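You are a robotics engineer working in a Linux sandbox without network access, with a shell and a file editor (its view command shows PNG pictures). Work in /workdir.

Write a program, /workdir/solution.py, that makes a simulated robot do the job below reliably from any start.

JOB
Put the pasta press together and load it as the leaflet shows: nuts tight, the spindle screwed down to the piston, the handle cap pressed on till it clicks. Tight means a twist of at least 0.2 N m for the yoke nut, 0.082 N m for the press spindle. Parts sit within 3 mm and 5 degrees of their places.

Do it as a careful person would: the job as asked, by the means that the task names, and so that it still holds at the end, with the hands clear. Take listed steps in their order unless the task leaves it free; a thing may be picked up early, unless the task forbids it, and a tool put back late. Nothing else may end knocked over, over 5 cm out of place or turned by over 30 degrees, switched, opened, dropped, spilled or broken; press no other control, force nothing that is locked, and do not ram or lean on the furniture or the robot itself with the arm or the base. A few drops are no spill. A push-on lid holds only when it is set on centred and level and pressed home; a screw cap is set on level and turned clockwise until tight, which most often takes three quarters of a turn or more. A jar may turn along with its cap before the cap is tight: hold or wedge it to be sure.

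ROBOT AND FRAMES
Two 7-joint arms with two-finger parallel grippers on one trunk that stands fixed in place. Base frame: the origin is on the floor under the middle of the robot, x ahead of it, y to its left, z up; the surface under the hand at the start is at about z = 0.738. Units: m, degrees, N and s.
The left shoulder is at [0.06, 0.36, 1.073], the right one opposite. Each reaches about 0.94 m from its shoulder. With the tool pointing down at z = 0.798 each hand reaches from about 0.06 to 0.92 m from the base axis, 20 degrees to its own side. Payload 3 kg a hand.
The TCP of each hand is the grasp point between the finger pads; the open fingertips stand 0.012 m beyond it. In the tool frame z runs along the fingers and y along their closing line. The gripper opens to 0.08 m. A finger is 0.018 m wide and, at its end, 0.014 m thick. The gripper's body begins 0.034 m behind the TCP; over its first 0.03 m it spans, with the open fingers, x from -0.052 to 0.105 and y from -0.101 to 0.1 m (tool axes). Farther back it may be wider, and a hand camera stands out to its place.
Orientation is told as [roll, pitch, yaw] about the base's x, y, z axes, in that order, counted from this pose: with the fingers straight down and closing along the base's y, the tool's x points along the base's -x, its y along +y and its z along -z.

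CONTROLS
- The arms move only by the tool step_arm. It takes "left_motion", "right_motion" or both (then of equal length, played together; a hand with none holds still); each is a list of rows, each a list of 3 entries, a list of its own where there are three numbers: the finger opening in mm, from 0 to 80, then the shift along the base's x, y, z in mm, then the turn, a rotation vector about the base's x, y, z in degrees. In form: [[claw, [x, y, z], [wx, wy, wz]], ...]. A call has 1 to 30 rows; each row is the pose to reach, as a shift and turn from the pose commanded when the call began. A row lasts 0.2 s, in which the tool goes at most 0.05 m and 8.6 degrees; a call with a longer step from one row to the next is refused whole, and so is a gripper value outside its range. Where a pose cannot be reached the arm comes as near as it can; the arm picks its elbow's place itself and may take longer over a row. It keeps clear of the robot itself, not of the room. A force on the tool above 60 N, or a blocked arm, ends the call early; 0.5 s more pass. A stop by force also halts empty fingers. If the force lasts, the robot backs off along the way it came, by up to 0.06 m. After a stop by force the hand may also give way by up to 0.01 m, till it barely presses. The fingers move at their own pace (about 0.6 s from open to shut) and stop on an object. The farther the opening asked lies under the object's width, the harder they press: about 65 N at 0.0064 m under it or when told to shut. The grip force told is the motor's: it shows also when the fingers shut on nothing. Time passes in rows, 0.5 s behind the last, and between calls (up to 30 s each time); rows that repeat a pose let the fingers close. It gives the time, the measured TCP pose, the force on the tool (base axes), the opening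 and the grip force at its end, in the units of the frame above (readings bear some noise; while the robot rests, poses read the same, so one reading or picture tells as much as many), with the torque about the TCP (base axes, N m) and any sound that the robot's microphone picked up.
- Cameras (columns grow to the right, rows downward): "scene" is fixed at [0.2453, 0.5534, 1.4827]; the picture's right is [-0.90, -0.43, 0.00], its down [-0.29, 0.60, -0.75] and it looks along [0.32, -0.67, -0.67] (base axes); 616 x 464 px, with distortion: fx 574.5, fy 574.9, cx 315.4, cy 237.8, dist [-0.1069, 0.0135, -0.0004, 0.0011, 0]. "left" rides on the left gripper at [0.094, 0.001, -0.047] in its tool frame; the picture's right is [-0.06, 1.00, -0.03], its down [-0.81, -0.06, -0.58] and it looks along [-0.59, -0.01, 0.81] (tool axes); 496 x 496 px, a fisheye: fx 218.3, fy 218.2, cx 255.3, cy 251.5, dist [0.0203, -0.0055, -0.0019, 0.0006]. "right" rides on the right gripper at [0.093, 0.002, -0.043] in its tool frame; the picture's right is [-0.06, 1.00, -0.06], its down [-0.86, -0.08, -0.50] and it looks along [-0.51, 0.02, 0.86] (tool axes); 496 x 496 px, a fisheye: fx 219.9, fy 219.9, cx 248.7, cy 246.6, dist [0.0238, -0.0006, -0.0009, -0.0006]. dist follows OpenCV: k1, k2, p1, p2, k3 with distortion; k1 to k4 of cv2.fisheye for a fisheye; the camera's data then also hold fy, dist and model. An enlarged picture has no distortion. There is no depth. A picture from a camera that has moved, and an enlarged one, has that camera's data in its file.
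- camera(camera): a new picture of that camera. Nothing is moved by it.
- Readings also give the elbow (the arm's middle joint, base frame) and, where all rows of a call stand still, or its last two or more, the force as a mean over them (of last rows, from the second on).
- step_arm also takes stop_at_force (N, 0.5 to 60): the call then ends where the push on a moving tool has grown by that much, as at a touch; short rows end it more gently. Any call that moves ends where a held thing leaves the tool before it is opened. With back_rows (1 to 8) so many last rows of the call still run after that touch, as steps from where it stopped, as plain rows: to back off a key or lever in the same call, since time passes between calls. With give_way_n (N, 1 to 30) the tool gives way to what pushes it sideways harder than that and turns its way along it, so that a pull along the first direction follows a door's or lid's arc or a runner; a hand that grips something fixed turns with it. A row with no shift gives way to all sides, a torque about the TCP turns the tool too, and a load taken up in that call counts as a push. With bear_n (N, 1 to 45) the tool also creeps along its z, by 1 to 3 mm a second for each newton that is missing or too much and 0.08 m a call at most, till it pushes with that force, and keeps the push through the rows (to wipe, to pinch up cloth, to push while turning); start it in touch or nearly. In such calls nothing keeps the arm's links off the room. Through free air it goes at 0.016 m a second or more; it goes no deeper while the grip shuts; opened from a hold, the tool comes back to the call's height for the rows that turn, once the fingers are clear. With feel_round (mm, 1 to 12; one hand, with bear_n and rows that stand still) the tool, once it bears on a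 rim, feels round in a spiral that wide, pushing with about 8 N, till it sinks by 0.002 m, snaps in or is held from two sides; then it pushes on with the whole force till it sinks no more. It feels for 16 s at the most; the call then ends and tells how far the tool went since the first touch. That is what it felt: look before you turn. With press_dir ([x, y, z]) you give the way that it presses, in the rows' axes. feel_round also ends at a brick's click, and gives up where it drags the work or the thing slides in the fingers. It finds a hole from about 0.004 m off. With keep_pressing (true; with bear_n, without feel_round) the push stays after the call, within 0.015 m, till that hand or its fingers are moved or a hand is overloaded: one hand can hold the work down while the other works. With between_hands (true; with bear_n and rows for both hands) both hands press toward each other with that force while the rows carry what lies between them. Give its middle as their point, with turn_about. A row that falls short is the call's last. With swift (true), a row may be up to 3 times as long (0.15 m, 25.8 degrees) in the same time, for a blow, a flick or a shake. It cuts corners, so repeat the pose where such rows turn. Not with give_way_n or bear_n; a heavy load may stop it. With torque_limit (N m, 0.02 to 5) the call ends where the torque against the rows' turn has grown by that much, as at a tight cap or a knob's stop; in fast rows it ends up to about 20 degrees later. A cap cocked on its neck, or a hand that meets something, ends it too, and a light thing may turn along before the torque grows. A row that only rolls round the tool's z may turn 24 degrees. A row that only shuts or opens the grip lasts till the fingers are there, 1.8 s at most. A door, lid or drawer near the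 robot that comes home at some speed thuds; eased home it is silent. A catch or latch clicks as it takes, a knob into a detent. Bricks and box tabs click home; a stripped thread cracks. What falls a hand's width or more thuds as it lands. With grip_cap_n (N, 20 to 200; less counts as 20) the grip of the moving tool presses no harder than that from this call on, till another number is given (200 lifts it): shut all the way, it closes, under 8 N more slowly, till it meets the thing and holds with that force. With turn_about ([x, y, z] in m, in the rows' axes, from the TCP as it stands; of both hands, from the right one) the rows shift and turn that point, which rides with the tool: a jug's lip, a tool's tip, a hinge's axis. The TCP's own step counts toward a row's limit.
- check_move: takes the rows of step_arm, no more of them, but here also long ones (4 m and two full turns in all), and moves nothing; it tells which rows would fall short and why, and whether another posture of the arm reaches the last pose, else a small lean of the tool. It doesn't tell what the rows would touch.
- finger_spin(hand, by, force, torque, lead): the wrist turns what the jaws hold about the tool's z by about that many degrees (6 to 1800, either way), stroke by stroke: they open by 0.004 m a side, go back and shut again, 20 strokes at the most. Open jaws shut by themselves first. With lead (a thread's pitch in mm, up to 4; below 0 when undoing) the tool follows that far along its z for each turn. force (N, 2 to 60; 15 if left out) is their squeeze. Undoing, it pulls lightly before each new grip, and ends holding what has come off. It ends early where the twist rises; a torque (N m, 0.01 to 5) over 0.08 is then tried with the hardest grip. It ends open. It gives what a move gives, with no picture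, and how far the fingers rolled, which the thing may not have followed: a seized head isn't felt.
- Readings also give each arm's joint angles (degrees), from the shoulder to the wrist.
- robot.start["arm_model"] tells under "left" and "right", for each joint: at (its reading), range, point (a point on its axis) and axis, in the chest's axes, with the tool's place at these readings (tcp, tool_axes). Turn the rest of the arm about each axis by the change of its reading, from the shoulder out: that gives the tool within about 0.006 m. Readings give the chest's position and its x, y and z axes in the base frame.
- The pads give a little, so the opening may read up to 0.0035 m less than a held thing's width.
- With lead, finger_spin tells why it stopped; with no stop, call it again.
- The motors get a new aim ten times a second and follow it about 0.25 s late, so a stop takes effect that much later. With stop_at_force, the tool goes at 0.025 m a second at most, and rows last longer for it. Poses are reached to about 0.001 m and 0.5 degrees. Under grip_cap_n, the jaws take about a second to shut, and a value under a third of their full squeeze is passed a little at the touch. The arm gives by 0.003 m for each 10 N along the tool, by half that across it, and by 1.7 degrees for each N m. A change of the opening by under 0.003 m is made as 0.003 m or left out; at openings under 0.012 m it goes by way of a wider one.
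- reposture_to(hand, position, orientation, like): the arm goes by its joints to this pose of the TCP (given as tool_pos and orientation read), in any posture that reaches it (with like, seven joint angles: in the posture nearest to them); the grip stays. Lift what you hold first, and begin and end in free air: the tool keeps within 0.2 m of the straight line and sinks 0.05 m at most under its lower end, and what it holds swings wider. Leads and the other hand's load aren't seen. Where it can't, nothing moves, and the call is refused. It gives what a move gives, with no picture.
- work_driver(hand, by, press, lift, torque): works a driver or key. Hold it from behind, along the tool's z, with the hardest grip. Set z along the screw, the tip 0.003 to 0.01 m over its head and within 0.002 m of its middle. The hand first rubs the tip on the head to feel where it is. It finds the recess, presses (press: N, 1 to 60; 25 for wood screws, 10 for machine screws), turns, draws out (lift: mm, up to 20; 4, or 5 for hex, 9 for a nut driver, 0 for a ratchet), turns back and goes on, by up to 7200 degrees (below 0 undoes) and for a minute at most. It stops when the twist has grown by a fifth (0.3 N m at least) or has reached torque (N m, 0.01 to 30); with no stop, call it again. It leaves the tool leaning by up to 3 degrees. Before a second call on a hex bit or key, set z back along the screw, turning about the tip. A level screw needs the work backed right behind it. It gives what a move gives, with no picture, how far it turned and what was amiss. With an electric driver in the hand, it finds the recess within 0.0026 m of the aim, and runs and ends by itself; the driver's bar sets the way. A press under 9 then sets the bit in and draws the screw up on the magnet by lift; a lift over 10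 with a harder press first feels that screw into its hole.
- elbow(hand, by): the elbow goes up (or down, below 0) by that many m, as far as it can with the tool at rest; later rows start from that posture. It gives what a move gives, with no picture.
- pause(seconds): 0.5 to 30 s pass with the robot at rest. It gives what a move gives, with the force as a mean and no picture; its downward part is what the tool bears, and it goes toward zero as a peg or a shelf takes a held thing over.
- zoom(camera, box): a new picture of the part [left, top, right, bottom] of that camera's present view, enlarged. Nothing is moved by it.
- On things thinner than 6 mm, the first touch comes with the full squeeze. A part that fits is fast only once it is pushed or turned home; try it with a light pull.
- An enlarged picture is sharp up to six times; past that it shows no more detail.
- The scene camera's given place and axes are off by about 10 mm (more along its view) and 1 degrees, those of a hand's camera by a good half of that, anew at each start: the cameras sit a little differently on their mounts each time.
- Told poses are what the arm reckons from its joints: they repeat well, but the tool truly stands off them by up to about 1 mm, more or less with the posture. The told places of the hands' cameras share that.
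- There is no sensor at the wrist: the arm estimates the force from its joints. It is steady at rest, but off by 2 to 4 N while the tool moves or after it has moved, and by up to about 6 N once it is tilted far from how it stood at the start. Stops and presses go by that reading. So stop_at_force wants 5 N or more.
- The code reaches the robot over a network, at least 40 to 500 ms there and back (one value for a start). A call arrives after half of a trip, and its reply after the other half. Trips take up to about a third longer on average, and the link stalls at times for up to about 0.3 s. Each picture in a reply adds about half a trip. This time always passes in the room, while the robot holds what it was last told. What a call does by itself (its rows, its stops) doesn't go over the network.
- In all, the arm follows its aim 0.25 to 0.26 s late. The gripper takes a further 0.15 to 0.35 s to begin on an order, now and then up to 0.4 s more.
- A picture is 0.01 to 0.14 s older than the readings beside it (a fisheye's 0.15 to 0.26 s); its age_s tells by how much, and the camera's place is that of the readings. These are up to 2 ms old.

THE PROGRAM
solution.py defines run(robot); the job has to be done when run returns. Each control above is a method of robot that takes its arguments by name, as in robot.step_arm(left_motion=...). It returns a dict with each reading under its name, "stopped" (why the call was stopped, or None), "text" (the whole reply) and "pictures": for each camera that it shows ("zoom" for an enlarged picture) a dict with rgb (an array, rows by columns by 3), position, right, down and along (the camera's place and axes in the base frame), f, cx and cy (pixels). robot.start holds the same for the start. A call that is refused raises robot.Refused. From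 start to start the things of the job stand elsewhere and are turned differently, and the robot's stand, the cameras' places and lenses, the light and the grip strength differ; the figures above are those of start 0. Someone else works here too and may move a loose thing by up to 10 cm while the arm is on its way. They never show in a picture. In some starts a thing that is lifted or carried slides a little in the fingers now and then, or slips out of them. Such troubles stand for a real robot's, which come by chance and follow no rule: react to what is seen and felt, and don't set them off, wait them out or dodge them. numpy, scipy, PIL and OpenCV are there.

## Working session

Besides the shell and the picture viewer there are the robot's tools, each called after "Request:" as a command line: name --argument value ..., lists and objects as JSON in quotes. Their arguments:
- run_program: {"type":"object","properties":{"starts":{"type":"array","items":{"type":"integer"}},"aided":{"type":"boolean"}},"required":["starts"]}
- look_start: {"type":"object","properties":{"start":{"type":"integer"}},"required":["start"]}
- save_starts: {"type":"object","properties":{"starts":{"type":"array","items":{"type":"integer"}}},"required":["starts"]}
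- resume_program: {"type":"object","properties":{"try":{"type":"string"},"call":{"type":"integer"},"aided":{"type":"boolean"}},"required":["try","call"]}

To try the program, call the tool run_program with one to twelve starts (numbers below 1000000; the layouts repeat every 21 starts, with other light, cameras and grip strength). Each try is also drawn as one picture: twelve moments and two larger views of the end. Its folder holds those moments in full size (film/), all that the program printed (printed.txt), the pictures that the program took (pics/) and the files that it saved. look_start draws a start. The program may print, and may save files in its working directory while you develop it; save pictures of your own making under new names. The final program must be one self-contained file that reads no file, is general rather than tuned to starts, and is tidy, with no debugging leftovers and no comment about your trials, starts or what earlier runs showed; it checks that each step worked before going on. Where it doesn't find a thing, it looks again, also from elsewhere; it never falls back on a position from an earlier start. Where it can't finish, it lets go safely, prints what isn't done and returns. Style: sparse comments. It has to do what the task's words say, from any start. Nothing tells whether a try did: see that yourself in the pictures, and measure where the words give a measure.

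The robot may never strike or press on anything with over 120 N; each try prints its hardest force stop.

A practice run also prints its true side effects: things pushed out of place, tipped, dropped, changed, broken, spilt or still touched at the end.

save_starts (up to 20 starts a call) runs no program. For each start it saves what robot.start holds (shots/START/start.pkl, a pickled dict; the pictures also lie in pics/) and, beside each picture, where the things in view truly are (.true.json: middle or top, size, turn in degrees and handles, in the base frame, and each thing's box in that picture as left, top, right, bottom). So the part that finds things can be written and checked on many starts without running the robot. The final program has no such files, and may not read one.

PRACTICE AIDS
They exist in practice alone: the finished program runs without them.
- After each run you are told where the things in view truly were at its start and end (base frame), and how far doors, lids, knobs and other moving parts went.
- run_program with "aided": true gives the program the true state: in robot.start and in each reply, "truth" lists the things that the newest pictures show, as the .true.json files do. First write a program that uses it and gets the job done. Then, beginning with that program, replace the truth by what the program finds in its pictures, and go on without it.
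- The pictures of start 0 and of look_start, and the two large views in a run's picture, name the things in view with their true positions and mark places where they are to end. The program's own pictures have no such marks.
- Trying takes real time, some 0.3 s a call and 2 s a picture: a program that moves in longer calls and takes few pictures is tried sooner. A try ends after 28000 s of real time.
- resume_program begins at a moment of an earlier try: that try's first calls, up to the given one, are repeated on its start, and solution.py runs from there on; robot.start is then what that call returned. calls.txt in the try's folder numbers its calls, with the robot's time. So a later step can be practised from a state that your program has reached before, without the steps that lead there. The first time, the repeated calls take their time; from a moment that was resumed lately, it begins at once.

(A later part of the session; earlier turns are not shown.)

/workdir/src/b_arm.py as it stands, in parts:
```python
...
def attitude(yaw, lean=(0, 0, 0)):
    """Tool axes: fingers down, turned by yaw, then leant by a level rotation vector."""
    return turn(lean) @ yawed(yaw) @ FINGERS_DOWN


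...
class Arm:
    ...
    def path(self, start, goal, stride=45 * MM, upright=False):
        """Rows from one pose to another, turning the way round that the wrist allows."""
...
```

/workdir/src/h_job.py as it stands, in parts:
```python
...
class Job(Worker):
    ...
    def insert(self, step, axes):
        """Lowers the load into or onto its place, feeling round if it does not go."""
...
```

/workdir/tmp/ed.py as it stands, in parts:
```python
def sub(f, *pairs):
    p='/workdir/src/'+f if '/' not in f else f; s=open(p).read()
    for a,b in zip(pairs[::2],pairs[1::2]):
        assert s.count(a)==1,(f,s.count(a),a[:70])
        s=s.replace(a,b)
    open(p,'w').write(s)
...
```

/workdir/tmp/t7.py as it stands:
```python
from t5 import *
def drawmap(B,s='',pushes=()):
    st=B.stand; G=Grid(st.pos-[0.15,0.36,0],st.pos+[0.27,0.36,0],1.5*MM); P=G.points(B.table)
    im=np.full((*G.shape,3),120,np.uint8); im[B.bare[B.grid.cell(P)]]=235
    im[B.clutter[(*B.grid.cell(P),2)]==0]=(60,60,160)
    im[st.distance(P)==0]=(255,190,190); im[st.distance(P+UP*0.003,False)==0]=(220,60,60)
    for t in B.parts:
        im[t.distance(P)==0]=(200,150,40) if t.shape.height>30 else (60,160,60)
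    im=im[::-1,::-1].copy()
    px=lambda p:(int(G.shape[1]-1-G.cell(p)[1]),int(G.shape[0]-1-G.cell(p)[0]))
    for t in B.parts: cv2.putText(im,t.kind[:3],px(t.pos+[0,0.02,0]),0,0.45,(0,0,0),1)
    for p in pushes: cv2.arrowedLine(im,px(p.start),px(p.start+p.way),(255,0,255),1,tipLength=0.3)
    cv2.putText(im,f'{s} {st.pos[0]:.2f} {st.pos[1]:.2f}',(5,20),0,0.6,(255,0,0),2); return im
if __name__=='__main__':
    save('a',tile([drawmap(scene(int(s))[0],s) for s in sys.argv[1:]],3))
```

```bash
cd /workdir && cat src/g_work.py
```

```text
# ---------------------------------------------------------------- looking, picking and carrying

# For the left hand: place against the stand, yaw and lean.
SURVEY = [(-0.20, 0.27, 0, (0, 0)), (-0.02, 0.30, -100, (15, 0)), (0.03, 0.25, -175, (0, 0)), (0.03, 0.06, -170, (0, 0)),
          (-0.10, 0.10, -90, (25, 0)), (-0.16, 0.10, -90, (-22, 0)), (-0.15, 0.05, 0, (0, 25)), (-0.20, 0.12, 0, (0, -15)),
          (-0.12, 0.10, 70, (0, 0))]
# How a load may have slid (mm) or swung (degrees) between the pads.
SLIPS = [(drop, 0) for drop in (0, 6, 12, 18, -6)] + [(0, angle) for angle in (7, -7, 14, -14, 22, -22)]
TOUCH, SNAG = 7, 18


class Worker:
    """Both arms at the bench: surveys it, and picks up, carries and sets down parts."""

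    def __init__(self, robot):
        readings = dict(robot.start)
        self.arms = tuple(Arm(robot, readings, side) for side in ('left', 'right'))
        self.bench = None
        self.surveyed, self.mounted, self.astray = [], [], []
        self.load = self.hold = self.grip = None

    def loose(self, kind=None):
        return [p for p in self.bench.parts if p not in self.mounted and kind in (None, p.kind)]

    def others(self, *without):
        """What can hide a thing from the camera."""
        things = self.bench.without(self.load, *without).things
        return [t for t in things if t not in without] + ([self.carried()] if self.load and self.load not in without else [])

    def park(self, arm):
        rest = np.array([0.33, 0.5 * arm.sign, 1.15])
        if np.linalg.norm(arm.pos - rest) > 0.02:
            self.arm = arm
            self.travel(rest, attitude(0))

    def work_with(self, arm):
        for other in self.arms:
            if other is not arm:
                self.park(other)
        self.arm = arm

    def room_along(self, rows, sway=0.0):
        bench = self.bench.without(self.load)
        room = body_room(bench, self.arm, *stacked(rows), max(self.arm.claw, self.arm.read('opening')), sway).min()
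        if self.load:
            room = min(room, bench.room(np.array([self.carried(row).rim for row in rows])).min())
        return room

    def hanging(self, axes):
        """How far hand and load reach under the TCP."""
        load = -self.carried((np.zeros(3), axes)).rim[:, 2].min() if self.load else 0
        return max(underside(self.arm, axes), 12 * MM, load)

    def way_to(self, pos, axes, start=None):
        """Rows within the arm's reach, at a pace that suits the load and keeping it upright where the wrist can."""
        arm = self.arm
        stride = (45 if not self.load else 15 if self.load.kind == 'dough' else 35) * MM
        for upright in (bool(self.load), False):
            rows = arm.path((arm.pos if start is None else start, arm.axes), (pos, axes), stride, upright)
            rows = [(within_reach(arm, p, a), a) for p, a in rows]
            if not upright or wrist_angles(arm, *stacked(rows))[1].max() < 70:
                return rows

    def cross(self, pos, axes):
        """Goes up, and across to over a pose at a height where nothing is in the way."""
        arm = self.arm
        height = max(arm.pos[2], pos[2])
        if self.bench:
            floor = self.bench.table + max(self.hanging(a) for _, a in self.way_to(pos, axes))
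            height = max(height, floor + (0.02 if apart(arm.pos, pos) < 0.07 else 0.06 if self.load else 0.15))
        sway = min(40, np.linalg.norm(turn_of(axes @ arm.axes.T))) * MM
        while True:
            across = self.way_to(at_height(pos, height), axes, at_height(arm.pos, height))
            if not self.bench or height > floor + 0.38 or self.room_along(across, sway) > 22 * MM:
                break
            height += 0.02
        self.glide(self.way_to(at_height(arm.pos, height), arm.axes))
        steep = min(-a[2, 2] for _, a in across) < 0.88
        for stop in across[8:-3:7] * bool(steep) + across[-1:]:
            rows = self.way_to(*stop)
            self.glide(rows + rows[-1:])
            if self.bench:
                arm.raise_elbow()

    def travel(self, pos, axes):
        self.cross(pos, axes)
        self.glide(self.way_to(pos, axes))

    def glide(self, rows):
        """Follows rows that should touch nothing, warily where the room is tight."""
        wary = {'stop_at_force': SNAG} if self.bench and self.room_along(rows) < 9 * MM else {}
        if self.arm.follow(rows, **wary):
            raise Trouble(f'the {self.arm.side} arm was stopped on its way')

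    def feel(self, rows, force=TOUCH):
        """Follows rows until a touch, and tells whether there was one."""
        stopped = self.arm.follow(rows + rows[-1:] * 2, stop_at_force=force, free=False)
        if 'left the tool' in str(stopped):
            raise Trouble('a part slipped out of the fingers')
        return bool(stopped)

    def rise(self, height):
        """Goes straight up, stepping aside from whatever catches."""
        arm, top = self.arm, self.arm.pos[2] + height
        for _ in range(6):
            goal = within_reach(arm, at_height(arm.pos, top), arm.axes)
            if not self.feel(arm.path((arm.pos, arm.axes), (goal, arm.axes), 5 * MM), SNAG):
                return
            force = arm.read('contact_force')
            aside = np.hypot(*force[:2]) < 5 and not self.load
            arm.nudge(0.2 * MM * force + aside * 5 * MM * unit(at_height(arm.pos - self.bench.stand.pos, 0)))
        raise Trouble(f'the {arm.side} hand is caught')

    # Looking

    def look_down(self, pos, axes):
        while self.bench and self.room_along([(within_reach(self.arm, pos, axes), axes)]) < 30 * MM:
            pos = pos + 0.02 * UP
        self.travel(pos, axes)
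        if not self.load and self.arm.claw < 80 * MM:
            self.arm.set_claw(80 * MM)

    def tour(self, arm, centre):
        self.work_with(arm)
        views = []
        for ahead, aside, yaw, lean in SURVEY:
            axes = attitude(arm.sign * yaw, (arm.sign * lean[0], lean[1], 0))
            self.look_down(centre + [ahead, arm.sign * aside, 0.345], axes)
            views.append(arm.overview())
        return views

    def circle(self, centre, middle, radius):
        """Pictures of a ball from all round a place on the table."""
        if not self.load:
            self.work_with(min(self.arms, key=lambda arm: apart(arm.shoulder, centre) - 0.05 * (arm is self.arm)))
        views = []
        for yaw in self.arm.sign * np.array([60, -15, -95, -170]) + heading(centre - self.arm.shoulder):
            axes = attitude(yaw)
            self.look_down(centre + 0.02 * axes[:, 0] + 0.29 * UP, axes)
            views.append(self.arm.zoom(middle, radius))
        return views

    def survey(self):
        centre = spot_stand([arm.lens for arm in self.arms], 0.738)
        views, heights = [], []
        for arm in self.arms:
            own = self.tour(arm, centre)
            arm.mount, height = calibrate(own, centre[2])
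            views += own
            heights.append(height)
        table = np.mean(heights)
        stand = find_stand(views, centre, table)
        if stand.score < 0.2:
            raise Trouble('the stand is nowhere to be seen')
        kinds = [step.kind for step in STEPS]
        for ahead, aside in ((0.08, 0), (0.05, 0.25), (0.05, -0.25), (-0.2, -0.2), (-0.2, 0.2), (None, None)):
            parts = find_parts(kinds, views, around(stand), table, [stand])
            if len(parts) == len(kinds):
                break
            if ahead is None:
                raise Trouble('some parts are nowhere to be seen')
            views += self.circle(stand.pos + (ahead, aside, 0.04), stand.pos + (ahead, aside, 0.07), 0.19)
        upright = [part for part in parts if part.kind in ON_BOARD]
        board = find_board(views, np.mean([part.pos for part in upright], axis=0), table, [stand] + upright)
        self.bench, self.surveyed = Bench(table, stand, board, parts), views
        self.bench.map_clutter(relief(views, self.bench.grid, table))
        log('SURVEY', table * 1e3, stand.pos * 1e3, stand.scale * 1e5, stand.score, [(t.kind, round(float(t.score), 2)) for t in parts])  # dev

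    def sight(self, part, reach=6):
        """Corrects a part's place by a fresh picture, and tells whether it is there."""
        view = self.arm.zoom(part.middle, part.reach + (14 + reach) * MM)
        seen = fit(part, [view], level_ways(part), reach, self.others(part))
        log('sight', part.kind, (seen.pos - part.pos)[:2] / MM, wrap(seen.yaw - part.yaw), seen.score, likeness(seen, [view], self.bench.table, self.others(part)))  # dev
        if seen.score < 0.55 * LOOKS[part.kind].fit:
            return False
        part.pos, part.axes = seen.pos, seen.axes
        return True

    def take_stock(self, views, grid):
        """Notes where the views show the loose parts now, and looks closely at what may be a missing one."""
        loose = [part for part in self.loose() if part is not self.load and (part in self.astray or not part.slant)]
        found = find_parts([part.kind for part in loose], views, grid, self.bench.table, [self.bench.stand] + self.mounted)
        pairs = [(apart(part.pos, seen.pos), part, seen) for part in loose for seen in found if seen.kind == part.kind]
        matched = {}
        for distance, part, seen in sorted(pairs, key=lambda pair: 0.02 if pair[1] in self.astray else pair[0]):
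            if part not in matched and seen not in matched.values() and (distance < 0.004 or seen.score > 0.7):
                log('stock', part.kind, (seen.pos - part.pos) / MM, seen.score)  # dev
                matched[part] = seen
                part.pos, part.axes = seen.pos, seen.axes
        for part in list(self.astray):
            bench = self.bench.without(self.load, *self.astray)
            for thing, spot in [(part, part.pos)] * (part in matched) + new_sights(part, views, self.surveyed, grid, bench):
                seen = resting_pose(thing, spot, self.circle(spot, thing.middle, thing.reach + 25 * MM), bench)
                log('FOUND', part.kind, seen.slant, seen.middle * 1e3, seen.yaw, thing.score, seen.score)  # dev
                if seen.score > 0.55:
                    part.pos, part.axes = seen.pos, seen.axes
                    self.astray.remove(part)
                    break

    def search(self):
        """Looks for the parts that are not where they were: close by, then all over the bench."""
        for part in list(self.astray):
            centre = at_height(part.middle, self.bench.table)
            views = self.circle(centre, centre + 0.03 * UP, 0.19)
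            self.take_stock(views, Grid(centre - 0.22, centre + 0.22, 1.5 * MM))
            for arm in self.arms:
                if part in self.astray and not self.load:
                    views += self.tour(arm, self.bench.stand.pos)
                    self.take_stock(views, around(self.bench.stand))
        if self.astray:
            raise Trouble(f'the {self.astray[0].kind} is nowhere to be seen')

    def miss(self, part):
        self.astray.append(part)
        raise Trouble(f'the {part.kind} is not where it was')

    # Holding

    def carried(self, pose=None):
        pos, axes = pose or self.arm.measured()
        axes = axes @ self.grip.axes.T
        return self.load.moved(pos - axes @ self.grip.point, axes)

    def note_grip(self, seen):
        """Notes how the load truly sits in the hand; hold stays as it was planned."""
        pos, axes = self.arm.measured()
        self.grip = copy.copy(self.hold)
        self.grip.point, self.grip.axes = (pos - seen.pos) @ seen.axes, seen.axes.T @ axes

    def rows_through(self, part_axes, *legs):
        """Rows that take the load's foot through places, each with its stride in mm."""
        rows = [(self.arm.pos, self.arm.axes)]
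        for foot, stride in legs:
            rows += self.arm.path(rows[-1], self.grip.pose(foot, part_axes), stride * MM)
        return rows[1:]

    def pick_up(self, part, way):
        hold, arm = way.hold, way.hold.arm
        log('PICK', part.kind, way.cost, arm.side, hold.tilt, hold.site, part.pos * 1e3)  # dev
        self.work_with(arm)
        part.axes = way.taken
        pos, axes = hold.pose(part.pos, part.axes)
        above = UP * (part.rim[:, 2].max() - pos[2] + 35 * MM)
        arm.claw = 80 * MM if body_room(self.bench, arm, (pos + above)[None], axes[None], 80 * MM).min() > 9 * MM else hold.opening
        self.travel(pos + above, axes)
        if not self.sight(part):
            self.miss(part)
        pos, axes = hold.pose(part.pos, part.axes)
        arm.claw = hold.opening
        arm.move(within_reach(arm, pos + above, axes), axes, rest=3)
        if self.feel(arm.path((arm.pos, arm.axes), (pos, axes), 5 * MM), 10) and arm.pos[2] > pos[2] + 2 * MM:
            self.bench.snags.append((pos, axes[:, 1]))
            self.miss(part)
        opening = arm.pinch_softly(hold.width) if part.kind == 'dough' else arm.set_claw(0, rows=5)
        log('opening', opening / MM, hold.width / MM)  # dev
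        if not -5 * MM < opening - hold.width < 2.5 * MM:
            arm.set_claw(hold.opening, rows=3)
            self.miss(part)
        self.load, self.hold = part, hold
        pos, axes = arm.measured()
        self.note_grip(part.moved(part.pos + axes[:, 1] * ((pos - part.pos) @ axes[:, 1])))
        out = way_out(self.bench.without(part), part)
        if out is not None and out.any():
            self.rise(3 * MM)
            self.glide(arm.path((arm.pos, arm.axes), (arm.pos + out, arm.axes), 5 * MM))
        self.rise(50 * MM)
        if part.kind == 'dough':
            self.inspect_load()

    def holding(self):
        arm = self.arm
        return abs(arm.read('opening') - self.hold.width) < 6 * MM and (arm.read('grip_force') > 1 or arm.squeeze() > 0.45)

    def inspect_load(self):
        """Measures how the load sits in the fingers."""
        self.arm.come_to_rest()
        if not self.holding():
            raise Trouble('a part slipped out of the fingers')
        pos, axes = self.arm.measured()
        guess = self.carried()
        shape, side = guess.shape, axes[:, 1]
        spots = [(x, 0, 12) for x in (-55, 0, 55)] if shape.long else [(0, 0, z) for z in {10, max(10, shape.height - 20)}]
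        ways = [shift(UP, 1.5), swing(side, 0.6 * max(shape.height, shape.radius) + 20, 1.5)]
        if guess.kind == 'dough':
            views, enough = [self.arm.zoom(guess.middle, guess.reach + 10 * MM)], 0.85
        else:
            views, enough = [self.arm.zoom(guess.world(spot), (shape.breadth + 18) * guess.scale) for spot in spots], 0.55
            ways += [shift(unit(np.cross(side, UP)), 3), shift(side, 1)]
        fits = []
        for drop, angle in SLIPS:
            spin = turn(side * angle)
            slipped = guess.moved(pos + spin @ (guess.pos - pos) - drop * MM * UP, spin @ guess.axes)
            fits.append(fit(slipped, views, ways, 4, self.others(self.load), pos))
        seen = max(fits, key=lambda thing: thing.score + 0.03 * (thing is fits[0]))
        log('in hand', guess.kind, (seen.pos - guess.pos) @ axes / MM, (turn_of(seen.axes @ guess.axes.T) @ axes)[1], seen.score, fits.index(seen))  # dev
        if seen.score > enough * LOOKS[guess.kind].fit:
            self.note_grip(seen)

    def hand_over(self):
        """Passes an upturned load to the other hand, which takes it by its top."""
        giver, part = self.arm, self.load
        taker = next(arm for arm in self.arms if arm is not giver)
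        hold = Hold(taker, part.kind, part.scale)
        place, axes = np.array([0.46, 0, self.bench.table + 0.3]), attitude(-110 * giver.sign, (-90 * giver.sign, 0, 0))
        self.travel(place, axes)
        self.inspect_load()
        held = self.carried()
        spin = 0 if part.shape.long else heading(held.axes.T @ giver.axes[:, 1])
        pos, axes = max((hold.pose(held.pos, held.axes @ yawed(spin + k)) for k in (0, 180)), key=lambda pose: pose[1][:, 0] @ (-1, 0, 1))
        self.arm, self.load, taker.claw = taker, None, hold.opening
        try:
            self.travel(pos - 60 * MM * axes[:, 2], axes)
            self.feel(taker.path((taker.pos, taker.axes), (pos, axes), 5 * MM), 10)
            taken = abs(taker.set_claw(0, rows=5) - hold.width) < 5 * MM
            free = giver if taken else taker
            free.set_claw(hold.opening, rows=3)
            free.move(free.pos - 0.1 * free.axes[:, 2], stride=15 * MM)
            self.park(free)
        finally:
            self.arm, self.load = giver, part
        if taken:
            self.arm, self.hold = taker, hold
            self.note_grip(held)
            part.axes = np.eye(3)

    def let_go(self):
        there = self.carried()
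        part, self.load = self.load, None
        part.pos, part.axes = there.pos, there.axes if there.slant else yawed(there.yaw)
        self.arm.set_claw(self.hold.opening, rows=4)
        self.rise(max(25 * MM, part.rim[:, 2].max() - self.arm.pos[2] + 30 * MM))

    def set_down(self, there, axes):
        part = self.load
        log('SET DOWN', part.kind, there.pos * 1e3)  # dev
        self.travel(*self.grip.pose(there.pos + 45 * MM * UP, axes))
        self.inspect_load()
        overshoot = (0.7 if part.kind == 'dough' else 4) * MM
        self.feel(self.rows_through(axes, (there.pos + 4 * MM * UP, 4), (there.pos - overshoot * UP, 1)), 6)
        log('foot', (self.carried().pos - there.pos) / MM)  # dev
        if self.carried().pos[2] > there.pos[2] + 3 * MM:
            self.bench.bare[self.bench.grid.cell(there.rim)] = False
            raise Trouble(f'the {part.kind} could not be set down')
        self.let_go()
        part.pos[2] = there.pos[2] if part.slant else self.bench.table
        if not self.sight(part, reach=9):
            self.miss(part)
```

```bash
cd /workdir && cat src/h_job.py; cat tmp/dev.py; cat tmp/x6.py
```

```text
# ---------------------------------------------------------------- the job

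# Per screwed part: the thread's pitch in mm, and twists in N m, of which the first that the pads can give is used.
THREADS = {'nut': (1.25, (0.3, 0.25, 0.21)), 'spindle': (6, (0.2, 0.15, 0.1))}
NUDGES = [(0, 0), (0, 0), (1.3, 0), (-1.3, 0), (0, 1.3), (0, -1.3), (1.8, 1.8), (-1.8, -1.8), (1.8, -1.8), (-1.8, 1.8)]
FIRM = 48


class Job(Worker):
    """Brings all parts within grasp, then mounts them in the leaflet's order."""

    def ways(self, part):
        return (side_holds if part.lying else upturned_holds if part.slant else holds)(self.arms, part.kind, part.scale)

    def awkwardness(self, part, bench=None):
        return route((bench or self.bench).without(part), self.ways(part), part).cost

    def outlook(self):
        """Per loose part: its step, and the bench as it will be by then."""
        bench, outlook = self.bench, {}
        for step in STEPS[len(self.mounted):]:
            alike = [part for part in self.loose(step.kind) if part not in outlook]
            part = min(alike, key=lambda p: self.awkwardness(p, bench)) if len(alike) > 1 else alike[0]
            outlook[part] = step, bench.without(part)
            bench = bench.without(part, added=[seated(bench.stand, step, step.home)])
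        return outlook

    def plan_relay(self, part, use=None):
        """A route that takes a part to a free spot, from which it can be used now or else mounted in its turn."""
        bench = later = self.bench.without(part)
        picks = [Route(0, self.grip, None, None)] if part is self.load else picks_of(bench, self.ways(part), part)
        if part.lying:
            return plan_righting(bench, self.arms, part, picks)
        if not (use or part.slant):
            step, later = self.outlook()[part]
            use = mounting(later, step)
        return relay(bench, picks[:4], free_spots(bench, part), lambda there: route(later, self.ways(part), there, use, 15).cost)

    def put_aside(self, part, plan=None):
        """Takes a part to a handier place on the table."""
        way, there = plan or self.plan_relay(part)
        if there is None:
            raise Trouble(f'the {part.kind} cannot be moved')
        if part is not self.load:
            self.pick_up(part, way)
        self.set_down(there, way.put)

    def fetch(self, parts, ways, use):
        """Picks up the handiest of the parts, by way of the table where that gives a better grip."""
        for relays in range(3):
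            way, part = min(((route(self.bench.without(p), ways, p, use(p)), p) for p in parts), key=lambda pair: pair[0].cost)
            if way.cost > 30:
                plan, moved = min(((self.plan_relay(p, use(p)), p) for p in parts), key=lambda pair: pair[0][0].cost)
                if plan[0].cost + 12 * (1 + relays) < way.cost:
                    self.put_aside(moved, plan)
                    continue
            if way.cost < np.inf:
                self.pick_up(part, way)
                return way
        raise Trouble(f'the {parts[0].kind} cannot be gripped where it is')

    def stand_up(self, part):
        """Does the next thing that gets a fallen part back on its foot."""
        plan = self.plan_relay(part)
        if part.lying and part.kind not in ONE_WAY_UP:
            part.reverse()
            if (other := self.plan_relay(part))[0].cost < plan[0].cost:
                plan = other
            else:
                part.reverse()
        plain = [hold for hold in self.ways(part) if not part.lying and not hold.tilt and bool(hold.site) == part.shape.long]
        way = route(self.bench.without(part), plain, part)
        log('RIGHTING', part.kind, plan[0].cost, plan[1] and plan[1].slant, way.cost)  # dev
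        near = [p for p in self.loose() if not p.slant and p.distance(part.rim).min() < 0.1 and self.awkwardness(p) < AWKWARD]
        if way.cost < AWKWARD:
            self.pick_up(part, way)
            self.hand_over()
            self.put_aside(part)
        elif plan[0].cost > 70 and near:
            self.put_aside(min(near, key=lambda p: p.distance(part.rim + 30 * MM * UP).min()))
        else:
            self.put_aside(part, plan)

    # Raking parts out from behind the stand

    def push(self, part, push):
        arm = self.arm
        stroke = plan_stroke(self.bench.without(part, self.load), self.hold, part, push)
        shaft, gap = stroke.axes[:, 2], 5 * MM * unit(stroke.way)
        log('PUSH', part.kind, push, stroke.cost, heading(stroke.way), np.degrees(np.arccos(min(1, shaft[2]))))  # dev
        self.travel(*self.grip.pose(stroke.start - gap + 0.09 * shaft, stroke.axes))
        self.inspect_load()
        if np.linalg.norm(turn_of(self.grip.axes.T @ self.hold.axes)) > 6:
            raise Trouble('the pillar has turned in the fingers')
        self.sight(part)
        start = first_touch(part, push, shaft, self.bench.table)
        blocked = self.feel(self.rows_through(stroke.axes, (start - gap + 0.08 * shaft, 5), (start - gap, 5)))
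        if not blocked:
            self.sight(part, reach=3)
            start = first_touch(part, push, shaft, self.bench.table)
            self.feel(self.rows_through(stroke.axes, (start - gap, 2), (start + stroke.way, 3)))
            there = pushed(part, push, np.clip((self.carried().pos - start) @ stroke.way / push.length ** 2, 0, 1))
            part.pos, part.axes = there.pos, there.axes
            arm.move(arm.pos - gap)
        seen = self.sight(part, reach=12)
        self.glide(self.way_to(arm.pos + 0.09 * shaft, arm.axes))
        if not (seen or self.sight(part, reach=12)):
            self.miss(part)

    def rakes(self, pillar):
        """What it costs to get the pillar into each hold that serves for raking."""
        ways = holds(self.arms, 'pillar', pillar.scale, (0, 18, -18))
        if self.load:
            return {hold: REGRIP * (hold is not self.hold) for hold in ways}
        return {hold: min(route(self.bench.without(pillar), [hold], pillar).cost, REGRIP) / 2 for hold in ways}

    def rake_out(self, part, pillar, plan):
        for _ in range(20):
            hold, push = plan[0]
            if self.load and hold is not self.hold:
                self.put_aside(pillar)
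            if not self.load:
                self.fetch([pillar], [hold], lambda _: lambda other: (0 if other.arm is hold.arm else np.inf, None))
            bench = self.bench.without(part, pillar)
            if plan_stroke(bench, hold, part, push).cost < np.inf:
                self.push(part, push)
            if self.awkwardness(part, bench) < AWKWARD - 2:
                break
            plan = plan[1:]
            if not plan or not raking_works(bench, self.arms, part, plan):
                plan = plan_raking(bench, self.arms, part, self.rakes(pillar), 300)
                log('REPLAN', plan and [(h.arm.side[0], h.tilt, *p[:2]) for h, p in plan])  # dev
            if not plan:
                break
        self.put_aside(pillar)

    def bring_within_grasp(self, part):
        """Does the next thing that helps to get at a part, and tells whether there was any."""
        if self.awkwardness(part) < AWKWARD:
            self.put_aside(part)
            return True
        movable = []
        while more := [p for p in self.loose() if p not in movable and p is not part
                       and self.awkwardness(p, self.bench.without(*movable)) < AWKWARD]:
            movable += more
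        bench, plan = self.bench.without(part), []
        pillar = min((p for p in movable if p.kind == 'pillar'), key=self.awkwardness, default=None)
        if not can_grip(bench.without(*movable), self.arms, part):
            if pillar is None:
                return False
            bench = bench.without(pillar)
            plan = (plan_raking(bench, self.arms, part, self.rakes(pillar), 60)
                    or plan_raking(bench.without(*movable), self.arms, part, self.rakes(pillar), 500))
            log('RAKE', part.kind, plan and [(h.arm.side[0], h.tilt, *p[:2]) for h, p in plan])  # dev
            if not plan:
                return False
        in_the_way = hindrances(bench, self.arms, part, plan, movable)
        for other in in_the_way:
            self.bring_within_grasp(other)
        if plan:
            self.rake_out(part, pillar, plan)
        return bool(plan or in_the_way)

    def prepare(self):
        """Moves the parts that no hand could grip once their turn has come."""
        for _ in range(16):
            stuck = [part for part, (_, later) in self.outlook().items() if self.awkwardness(part, later) > AWKWARD]
            log('STUCK', [p.kind for p in stuck])  # dev
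            if not any(self.bring_within_grasp(part) for part in sorted(stuck, key=self.awkwardness)):
                return

    # Mounting

    def line_up(self, step):
        """The stand, shifted as the camera sees the piece that the load goes on to."""
        stand = self.bench.stand
        guide = next((part for part in self.mounted if part.kind == step.guide), Thing(step.guide, stand.scale, stand.pos, stand.axes))
        spots = [stand.world([x, 0, step.entry - 4]) for x in ((-ROD_X, ROD_X) if step.kind == 'yoke' else (step.x,))]
        views = [self.arm.zoom(spot, {'stand': 90, 'barrel': 40, 'yoke': 45}.get(step.guide, 24) * MM) for spot in spots]
        ways = [shift(axis, 0.7) for axis in np.eye(3)] + [swing(UP, 60, 0.3)] * (step.kind == 'yoke')
        seen = fit(guide, views, ways, 3, self.others(guide))
        seen = stand.moved(stand.pos + seen.pos - guide.pos, seen.axes @ guide.axes.T @ stand.axes) if seen.score > 0.2 else stand
        log('guide', (seen.pos - stand.pos) @ stand.axes / MM, seen.yaw - stand.yaw, fit(guide, views, ways, 3, self.others(guide)).score)  # dev
        return seen.moved(at_height(seen.pos, stand.pos[2]))

    def height_of_load(self):
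        return self.bench.stand.local(self.carried().pos)[2]

    def bring_over(self, step, axes):
        """Carries the load low as far as the stand, and then up over its place."""
        arm, stand = self.arm, self.bench.stand
        pos, axes = self.grip.pose(stand.world([step.x, 0, hover(step)]), axes)
        beside = at_height(stand.pos, arm.pos[2]) + 0.2 * unit(at_height(arm.pos - stand.pos, 0))
        if apart(arm.pos, stand.pos) > 0.19:
            self.cross(beside, yawed(heading(beside - arm.shoulder) - heading(pos - arm.shoulder)) @ axes)
        self.travel(pos, axes)

    def insert(self, step, axes):
        """Lowers the load into or onto its place, feeling round if it does not go."""
        self.bring_over(step, axes)
        for nudge in NUDGES:
            self.inspect_load()
            if np.linalg.norm(turn_of(self.grip.axes.T @ self.hold.axes)) > 8:
                raise Trouble(f'the {step.kind} has turned in the fingers')
            stand = self.line_up(step)
            if step.kind == 'spindle':
                axes = self.turned_for_handle(step, axes)
            over, inside, near, end = (stand.world([step.x + nudge[0], nudge[1], z]) for z in (
                step.entry + 5, max(step.entry - 8, step.down), min(step.down + 5, max(step.entry - 8, step.down)),
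                step.down - (0 if step.slack > 3 else 5)))
            rows = self.rows_through(axes, (over, 5))
            self.glide(rows + rows[-1:] * 2)
            self.arm.heard = ''
            touched = self.feel(self.rows_through(axes, (inside, 1.2), (near, 5 if step.kind == 'pillar' else 2), (end, 1)))
            short = self.height_of_load() - step.down
            if step.kind != 'dough' and step.down + short < step.entry - 1.2 and (short > step.slack or step.kind == 'piston'):
                self.arm.press(short * stand.scale, FIRM if step.kind == 'piston' else SNAG)
            short = self.height_of_load() - step.down
            log('foot', stand.local(self.carried().pos), step.down, touched)  # dev
            if short < step.slack and (short > -3.5 or step.kind == 'spindle'):
                return
            self.rise((hover(step) - self.height_of_load()) * stand.scale)
        raise Trouble(f'the {step.kind} does not go into its place')

    def turned_for_handle(self, step, axes):
        """The spindle's axes at which its thread ends with the square in line with the yoke."""
        held = self.carried()
        square = square_of(held, [self.arm.zoom(held.world([0, 0, 106]), 20 * MM)])
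        final = heading(axes[:, 0]) + square.yaw - held.yaw - 360 * 26 / THREADS[step.kind][0]
        log('square', wrap(square.yaw, 90), square.score, wrap(self.bench.stand.yaw - final, 90))  # dev
        return yawed(wrap(self.bench.stand.yaw - final, 90)) @ axes

    def gauge(self, part, step, height, reach=5):
        """The height at which a picture shows the part on the stand, or None."""
        guess = part.moved(self.bench.stand.world([step.x, 0, height]))
        top = guess.world([0, 0, max(guess.shape.height - 30, guess.shape.height / 2)])
        view = self.arm.zoom(top, min(guess.reach + 15 * MM, 0.06))
        ways = [shift(UP), shift([1, 0, 0], 0.3), shift([0, 1, 0], 0.3)] + [swing(UP, 80, 1)] * bool(guess.shape.long)
        seen = fit(guess, [view], ways, reach, [self.bench.stand] + self.mounted)
        log('gauge', step.kind, self.bench.stand.local(seen.pos), height, seen.score)  # dev
        return self.bench.stand.local(seen.pos)[2] if seen.score > 0.55 * LOOKS[step.kind].fit else None

    def screw_down(self, step):
        arm, scale = self.arm, self.bench.stand.scale
        pitch, twists = THREADS[step.kind]
        pos, axes = arm.pos, arm.axes
        top = height = self.height_of_load()
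        idle = 0
        while idle < 2 * len(twists):
            angle = int(np.clip(360 * (height - step.home) / pitch + 120, 120, 720 if pitch < 4 else 360))
            tight = arm.spin(angle, min(pitch, 4), twists[idle // 2])
            expected = max(step.home, height - pitch * angle / 360)
            seen = self.gauge(self.load, step, expected, reach=7) or expected
            idle += seen > height - 0.3
            height = seen
            if tight and height < step.home + 1.5:
                return
            if tight:
                raise Trouble(f'the {step.kind} is stuck on its thread')
            arm.claw = self.hold.opening
            arm.move(pos - (top - height) * scale * UP, axes, stride=5 * MM, rest=2)
        raise Trouble(f'the {step.kind} does not get tight')

    def press_home(self, part, step):
        """Presses on a part's top with the shut fingers."""
        arm, hold = self.arm, Hold(self.arm, step.kind, part.scale, self.hold.tilt)
        axes = hold.easiest(self.bench.without(part), seated(self.bench.stand, step, step.home))[1] @ hold.axes
        pos = self.bench.stand.world([step.x, 0, step.home + 0.5 + part.shape.height]) - 12 * MM * axes[:, 2]
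        arm.claw = 0
        self.travel(pos + 32 * MM * UP, axes)
        arm.set_claw(0, rows=4)
        self.feel(arm.path((arm.pos, arm.axes), (pos, axes), 1.5 * MM))
        arm.press(arm.measured()[0][2] - pos[2] + 3 * MM * (step.kind == 'cap'), FIRM + 4, till_click=step.kind == 'cap')
        self.rise(30 * MM)
        arm.set_claw(80 * MM, rows=3)

    def mount(self, step):
        parts = self.loose(step.kind)
        if min(map(self.awkwardness, parts)) == np.inf:
            self.prepare()
        way = self.fetch(parts, self.ways(parts[0]), lambda part: mounting(self.bench.without(part), step))
        part, arm = self.load, self.arm
        self.insert(step, way.put)
        if step.kind in SCREWED:
            self.screw_down(step)
        if step.kind == 'cap':
            arm.press(4 * MM, FIRM, till_click=True)
        self.let_go()
        height = self.check(part, step)
        for _ in range(2):
            if (step.kind == 'piston' and height > step.home + 2) or (step.kind == 'cap' and not arm.clicked()):
                self.press_home(part, step)
                height = self.check(part, step)
        if abs(height - step.home) > 3 or (step.kind == 'cap' and not arm.clicked()):
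            raise Trouble(f'the {step.kind} is not home')
        part.pos = seated(self.bench.stand, step, step.home).pos
        if step.kind == 'spindle':
            view = arm.zoom(part.world([0, 0, 104]), 26 * MM)
            square = square_of(fit(part, [view], SLIDE + [shift(UP, 0.5)], 3), [view])
            part.axes = yawed(self.bench.stand.yaw + wrap(square.yaw - self.bench.stand.yaw, 90))
            log('square ends', wrap(square.yaw - self.bench.stand.yaw, 90), square.score)  # dev
        self.mounted.append(part)

    def check(self, part, step):
        """The height at which the part sits now that it is let go."""
        if step.kind == 'dough':
            return step.down if self.gauge(part, step, step.down) else step.home
        for _ in range(3):
            for guess in (step.home, self.bench.stand.local(part.pos)[2]):
                if height := self.gauge(part, step, guess):
                    return height
            self.rise(25 * MM)
        self.miss(part)

    # Seeing it through

    def recover(self):
        """Gets the hand empty and in free air, and finds what went astray."""
        arm = self.arm
        arm.trust_readings()
        arm.untwist()
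        if self.load and not self.holding():
            self.load.pos = at_height(self.carried().pos, self.bench.table)
            self.astray.append(self.load)
            self.load = None
        if self.load:
            self.put_aside(self.load)
        self.rise(60 * MM)
        self.search()
        for _ in range(12):
            if fallen := [part for part in self.loose() if part.slant]:
                self.stand_up(min(fallen, key=self.awkwardness))
        if fallen:
            raise Trouble(f'the {fallen[0].kind} cannot be stood up')

    def persist(self, action, *arguments):
        for attempts_left in range(5, -1, -1):
            try:
                if attempts_left < 5:
                    self.recover()
                return action(*arguments)
            except (Trouble, self.arm.robot.Refused):
                log('TROUBLE', _tb.format_exc().strip().split('\n')[-1])  # dev
                checkpoint(self, f'trouble{self.arm.robot.n}')  # dev
                if not attempts_left:
                    raise

    def carry_out(self):
        if not self.bench:  # dev
          self.survey()
          checkpoint(self, 'survey')  # dev
        self.persist(self.prepare)
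        for step in STEPS[len(self.mounted):]:
            checkpoint(self, f'{len(self.mounted)}')  # dev
            self.persist(self.mount, step)

    def withdraw(self):
        if self.load:
            self.put_aside(self.load)
        for arm in sorted(self.arms, key=lambda arm: arm is not self.arm):
            self.park(arm)


def run(robot):
    robot = Spy(robot)  # dev
    job = Job(robot)
    job = resumed(job, robot)  # dev
    try:
        job.carry_out()
        print('The pasta press is put together and loaded.')
    except (Trouble, robot.Refused) as trouble:
        print(f'Not done: {", ".join(step.kind for step in STEPS[len(job.mounted):])}; {trouble}.')
    try:
        final_look(job)  # dev
        job.withdraw()
    except (Trouble, robot.Refused) as trouble:
        print(f'The hands are not clear; {trouble}.')


import traceback as _tb, pickle as _pk, os as _os, time as _time
np.set_printoptions(precision=2, suppress=True, linewidth=220)
_LOG = open('log.txt', 'w')
def log(*a):
    print(*[round(float(x), 2) if isinstance(x, (float, np.floating)) else x for x in a], file=_LOG, flush=True)
def _swivel(r, side):
    sh = np.array([0.06, 0.36 if side == 'left' else -0.36, 1.073]); e = np.array(r[side + '_elbow']) - sh
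    ax = Rotation.from_euler('xyz', r[side + '_orientation'], degrees=True).as_matrix() @ FINGERS_DOWN
    w = np.array(r[side + '_tool_pos']) - 0.207 * ax[:, 2] - sh
    q = r[side + '_joint angles']
    return f'{e @ unit(np.cross(UP, w)) * 1e3:.0f}/{q[4]:.0f}/{q[6]:.0f}'
class Spy:
    def __init__(self, robot):
        self.r, self.n, self.start = robot, 0, robot.start
    def __getstate__(self): return {'n': self.n}
    def __setstate__(self, d): self.__dict__.update(d)
    def __getattr__(self, name):
        if name.startswith('__'): raise AttributeError(name)
        f = getattr(self.r, name)
        if name == 'Refused': return f
        def g(**k):
            self.n += 1
            r = f(**k)
            side = k.get('hand') or next((s for s in ('left', 'right') if s + '_motion' in k), None)
            if side and side + '_tool_pos' in r:
                m = k.get(side + '_motion')
                extra = {a: b for a, b in k.items() if 'motion' not in a and a != 'hand'}
                other = {a: b for a, b in r.items() if not a.startswith(('left', 'right', 'chest', 'stopped in')) and a not in ('text', 'pictures', 'clock', 'truth') and b}
                if other.get('stopped') and 'left the tool' in other['stopped']: other['stopped'] = 'LEFT row' + other['stopped'][14:17]
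                if other.get('stopped') and 'changed by as much' in other['stopped']: other['stopped'] = 'TOUCH'
                log(f'  #{self.n} t{r["clock"]:.0f} {side[0]}', name if not m else f'{len(m)}r c{m[-1][0]:.0f} {np.round(m[-1][1], 1)}', extra or '', '->', np.round(np.array(r[side + '_tool_pos']) * 1e3, 1),
                    'F', np.round(r[side + '_contact_force'], 1), 'Mz', r[side + '_moment'][2], 'o', r[side + '_opening'] * 1e3, 'g', r[side + '_grip_force'], 'sw', _swivel(r, side), other or '')
                if name != 'step_arm' or 'feel_round' in k: log('     TEXT', [l for l in r['text'].split('\n') if not l.startswith(('left', 'right', 'chest', 'clock'))])
            elif name == 'zoom': log(f'  #{self.n} zoom')
            return r
        return g
def checkpoint(job, name):
    log('CHECKPOINT', name, 'call', job.arms[0].robot.n)
    import zlib
    _pk.dump(zlib.compress(_freeze(job), 1), open(f'cp_{name}.pkl', 'wb'))
def _freeze(job):
    import io
    class P(_pk.Pickler):
        def persistent_id(self, o):
            if isinstance(o, type) and globals().get(o.__name__) is o and o.__name__ != 'Rotation': return o.__name__
            if o is job.surveyed and o:
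                if not _os.path.exists('views.pkl'): _pk.dump([{**v.__dict__, 'slopes': {}} for v in o], open('views.pkl', 'wb'))
                return 'views'
            if isinstance(o, Shape): return 'shape:' + next(k for k, v in SHAPES.items() if v is o)
    keep = job.bench.clutter; job.bench.clutter = np.clip(np.rint(keep / 0.0005), 0, 255).astype(np.uint8)
    b = io.BytesIO(); P(b, 1).dump(job); job.bench.clutter = keep; return b.getvalue()
def thaw(path, robot):
    import io
    class U(_pk.Unpickler):
        def persistent_load(self, i):
            if i == 'views':
                vs = _pk.load(open(_os.path.dirname(path) + '/views.pkl', 'rb')); out = [View.__new__(View) for _ in vs]
                for v, d in zip(out, vs): v.__dict__.update(d)
                return out
            return SHAPES[i[6:]] if i.startswith('shape:') else globals()[i]
    import zlib
    job = U(io.BytesIO(zlib.decompress(_pk.load(open(path, 'rb'))))).load()
    job.bench.clutter = job.bench.clutter.astype(np.float32) * 0.0005
    if robot: job.arms[0].robot.__dict__.update(r=robot, start=robot.start)
    return job

def resumed(job, robot):
    return thaw(RESUME, robot.r) if RESUME else job
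def final_look(job):
    if job.bench and not job.load:
        st = job.bench.stand; a = job.arm; a.claw = 0.08
        job.look_down(st.pos + [-0.2, 0, 0.33], attitude(0, (0, -25, 0)))
        cv2.imwrite('final.png', a.zoom(st.world([0, 0, 195]), 0.16).rgb[..., ::-1])
def topple(job, kind):
    parts = [p for p in job.loose(kind.strip('_!')) if job.awkwardness(p) < AWKWARD]
    if not parts: return None
    part = min(parts, key=job.awkwardness); bench = job.bench.without(part)
    if kind[-1] == '!':
        job.put_aside(part); arm = job.arm; arm.set_claw(0); ax = attitude(0)
        job.travel(part.pos + [-0.045, 0, 0.13], ax); arm.move(part.pos + [-0.045, 0, 0.07], stride=10 * MM); arm.move(part.pos + [0.008, 0, 0.07], stride=10 * MM); job.rise(0.05)
        job.astray.append(part); return part
    if kind[-1] == '_':
        try:
            way = route(bench, [h for h in job.ways(part) if not h.tilt and bool(h.site) == part.shape.long], part)
            if way.cost > AWKWARD: return None
            job.pick_up(part, way); held = job.carried(); held.reverse(); job.note_grip(held)
            job.inspect_load = lambda: None
            try: job.hand_over(); job.put_aside(part)
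            finally: del job.inspect_load
        except Trouble: log('TROUBLE', _tb.format_exc().strip().split('\n')[-1])
        if part not in job.astray and not job.load: job.astray.append(part)
        return part
    way = route(bench, job.ways(part), part); job.pick_up(part, way)
    spot = next(free_spots(bench, part)).pos; arm = job.arm
    angle = {'pillar': 25, 'spindle': 25, 'barrel': 55, 'dough': 30, 'piston': 68}.get(kind, 80)
    best = None
    for lift in (0.004, 0.015, 0.025, 0.035, 0.05, 0.07):
        for yaw in range(0, 360, 10):
            t = part.tipped(spot + lift * UP, yaw, angle)
            c = job.grip.costs(bench, t.pos, t.axes[None], 0.04)[0] + lift * 300
            if best is None or c < best[0]: best = c, t
    log('TOPPLE', kind, best[0])
    if best[0] == np.inf: job.put_aside(part); return None
    t = best[1]; job.travel(*job.grip.pose(t.pos, t.axes))
    job.load = None; arm.set_claw(job.hold.opening, rows=3); job.rise(0.08)
    part.pos = at_height(t.middle, job.bench.table); job.astray.append(part)
    return part
def run(robot):
    robot = Spy(robot); job = resumed(Job(robot), robot)
    if not job.bench: job.survey()
    for kind in KINDS:
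        try:
            if not job.astray and not topple(job, kind): continue
            checkpoint(job, kind)
            job.recover()
            log('STOOD', kind)
        except (Trouble, robot.Refused):
            log('TROUBLE', _tb.format_exc().strip().split('\n')[-1]); checkpoint(job, f'trouble{robot.n}')
            try:
                if job.load: job.recover()
            except (Trouble, robot.Refused): log('TROUBLE', _tb.format_exc().strip().split('\n')[-1])
            if job.load: return
            for p in job.bench.parts:
                if p.slant: p.pos, p.axes = at_height(p.middle, job.bench.table), np.eye(3)
            job.astray = []; job.rise(0.05)
KINDS = ['piston', 'dough!', 'nut_', 'cap_', 'yoke_', 'nut']
```

```bash
cd /workdir && cat tmp/ed.py && cp -r src /tmp/src_before_ctxO && python - <<'E'
import sys; sys.path.insert(0,'tmp')
from ed import *
sub('g_work', "attitude(-110 * giver.sign, (-90 * giver.sign, 0, 0))", "attitude(70 * giver.sign, (-90 * giver.sign, 0, 0))")
E
cat tmp/sm tmp/ev tmp/t9.py tmp/cp.py
```

```text
def sub(f, *pairs):
    p='/workdir/src/'+f if '/' not in f else f; s=open(p).read()
    for a,b in zip(pairs[::2],pairs[1::2]):
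        assert s.count(a)==1,(f,s.count(a),a[:70])
        s=s.replace(a,b)
    open(p,'w').write(s)
def between(f, start, end, new):
    p='/workdir/src/'+f; s=open(p).read()
    assert s.count(start)==1,(f,s.count(start),start)
    i=s.index(start); j=s.index(end,i+1) if end else len(s)
    open(p,'w').write(s[:i]+new+s[j:])
#!/usr/bin/env python
"""sm RUN: per start the troubles, slips and retries"""
import sys,glob,re
for d in sorted(glob.glob(f'/workdir/runs/{sys.argv[1]}*'),key=lambda d:int(d.split('start')[1])):
    out=[]; kind=''; call=0; feet=0
    def flush():
        if feet>1: out.append(f'{kind}x{feet}')
    for l in open(d+'/log.txt'):
        w=l.split()
        if l.startswith('  #'):
            call=w[0]
            if 'LEFT' in l and '[0. 0. 0.]' not in l: out.append(f'SLIP({kind}{call} r{l.split("LEFT row")[1][:3].strip()} z{l.split("->")[1].split("]")[0].split()[-1]})')
            elif 'blocked' in l: out.append(f'BLOCK({kind}{call})')
            elif 'stopped in row' in l: out.append(f'STOP({kind}{call})')
            if 'thud' in l or 'crack' in l: out.append(f'thud{call}')
        elif l.startswith('PICK'): flush(); kind=w[1]; feet=0
        elif l.startswith('foot') and w[-1] in('True','False'): feet+=1
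        elif l.startswith('in hand'):
            v=[float(x) for x in l.split('[')[1].replace(']',' ').split()]
            if max(map(abs,v[:3]))>2.5 or abs(v[3])>2.5: out.append(f'slid({w[2]}{call} {v[0]:.0f},{v[2]:.0f},{v[3]:.0f}d s{v[4]})')
        elif l.startswith('stock'):
            v=[float(x) for x in l.split('[')[1].replace(']',' ').split()[:3]]
            if max(map(abs,v))>6: out.append(f'found({w[1]} {v[0]:.0f},{v[1]:.0f})')
        elif l.startswith('TROUBLE'): flush(); feet=0; out.append(f'!{call} '+l.split(': ',1)[1].strip().replace('the ','').replace('is not where it was','missed').replace('is nowhere to be seen','lost'))
    flush(); print(d.split('start')[1]+':',' | '.join(out)[:int(sys.argv[2]) if len(sys.argv)>2 else 900])
#!/bin/bash
EV=1 /workdir/tmp/lg "$@"
"""dry run of the staging + routes, no robot"""
from t7 import *
import t5
G=load(); globals().update(G); t5.__dict__.update(G)
def job(s):
    cv2.setNumThreads(1); out=[]; S=[]; G['log']=lambda *a:None; t0=time.time()
    B,arms=scene(s); im0=B.without(); im0.parts=[p.moved(p.pos) for p in B.parts]
    class J(Job):
        def __init__(self): self.arms,self.bench,self.mounted,self.load=arms,B,[],None
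        def pick_up(self,part,way): self.load,self.hold,self.grip=part,way.hold,way.hold; out.append(f'{part.kind}:{d(way)}')
        def set_down(self,there,axes): self.load.pos,self.load.axes=there.pos,axes; self.load=None; out[-1]+='>T'
        def push(self,part,push):
            k=plan_stroke(self.bench.without(part,self.load),self.hold,part,push); S.append(k); u=pushed(part,push); part.pos,part.axes=u.pos,u.axes; out[-1]+=f'~{part.kind[0]}{k.cost:.0f}'
    j=J()
    try:
        j.prepare(); out.append('|')
        for step in STEPS:
            P=j.loose(step.kind); w=j.fetch(P,j.ways(P[0]),lambda p:mounting(B.without(p),step)); p=j.load; j.load=None
            if w.cost<22: out.pop()
            q=seated(B.stand,step,step.home); p.pos,p.axes=q.pos,q.axes; j.mounted.append(p)
    except Trouble as e: out.append(f'FAIL {e}')
    return f'{s} '+' '.join(out)+f' ({time.time()-t0:.0f}s)',drawmap(im0,s,S) if S else None
if __name__=='__main__':
    ims=[]
    for r,im in Pool(2).imap(job,[int(a) for a in sys.argv[1:]] or range(21)):
        print(r,flush=True)
        if im is not None: ims.append(im)
    if ims: save('a',tile(ims,3))
"""load a checkpoint offline: from cp import *; j=cp('025_start9','trouble66')"""
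import os,sys,glob
os.environ['OMP_NUM_THREADS']=os.environ['OPENBLAS_NUM_THREADS']='1'
sys.path.insert(0,'/workdir/tmp')
from dv import *
os.chdir('/workdir/tmp')
_src=''.join(open(f).read() for f in sorted(glob.glob('/workdir/src/*.py')))+open('/workdir/tmp/dev.py').read()
G={'__name__':'sol'}; exec(compile(_src,'/workdir/solution.py','exec'),G); globals().update({k:v for k,v in G.items() if not k.startswith('__')})
G['log']=lambda *a:print(*[round(float(x), 2) if isinstance(x, (float, np.floating)) else x for x in a])
def cp(run,name): return thaw(f'/workdir/runs/{run}/cp_{name}.pkl',None)
from show import zooms
def pic(run,call,arm): return View(loadpic(zooms(run)[call]),arm.mount)Traceback (most recent call last):
  File "<stdin>", line 3, in <module>
  File "/workdir/tmp/ed.py", line 2, in sub
    p='/workdir/src/'+f if '/' not in f else f; s=open(p).read()
                                                  ~~~~^^^
FileNotFoundError: [Errno 2] No such file or directory: '/workdir/src/g_work'
```

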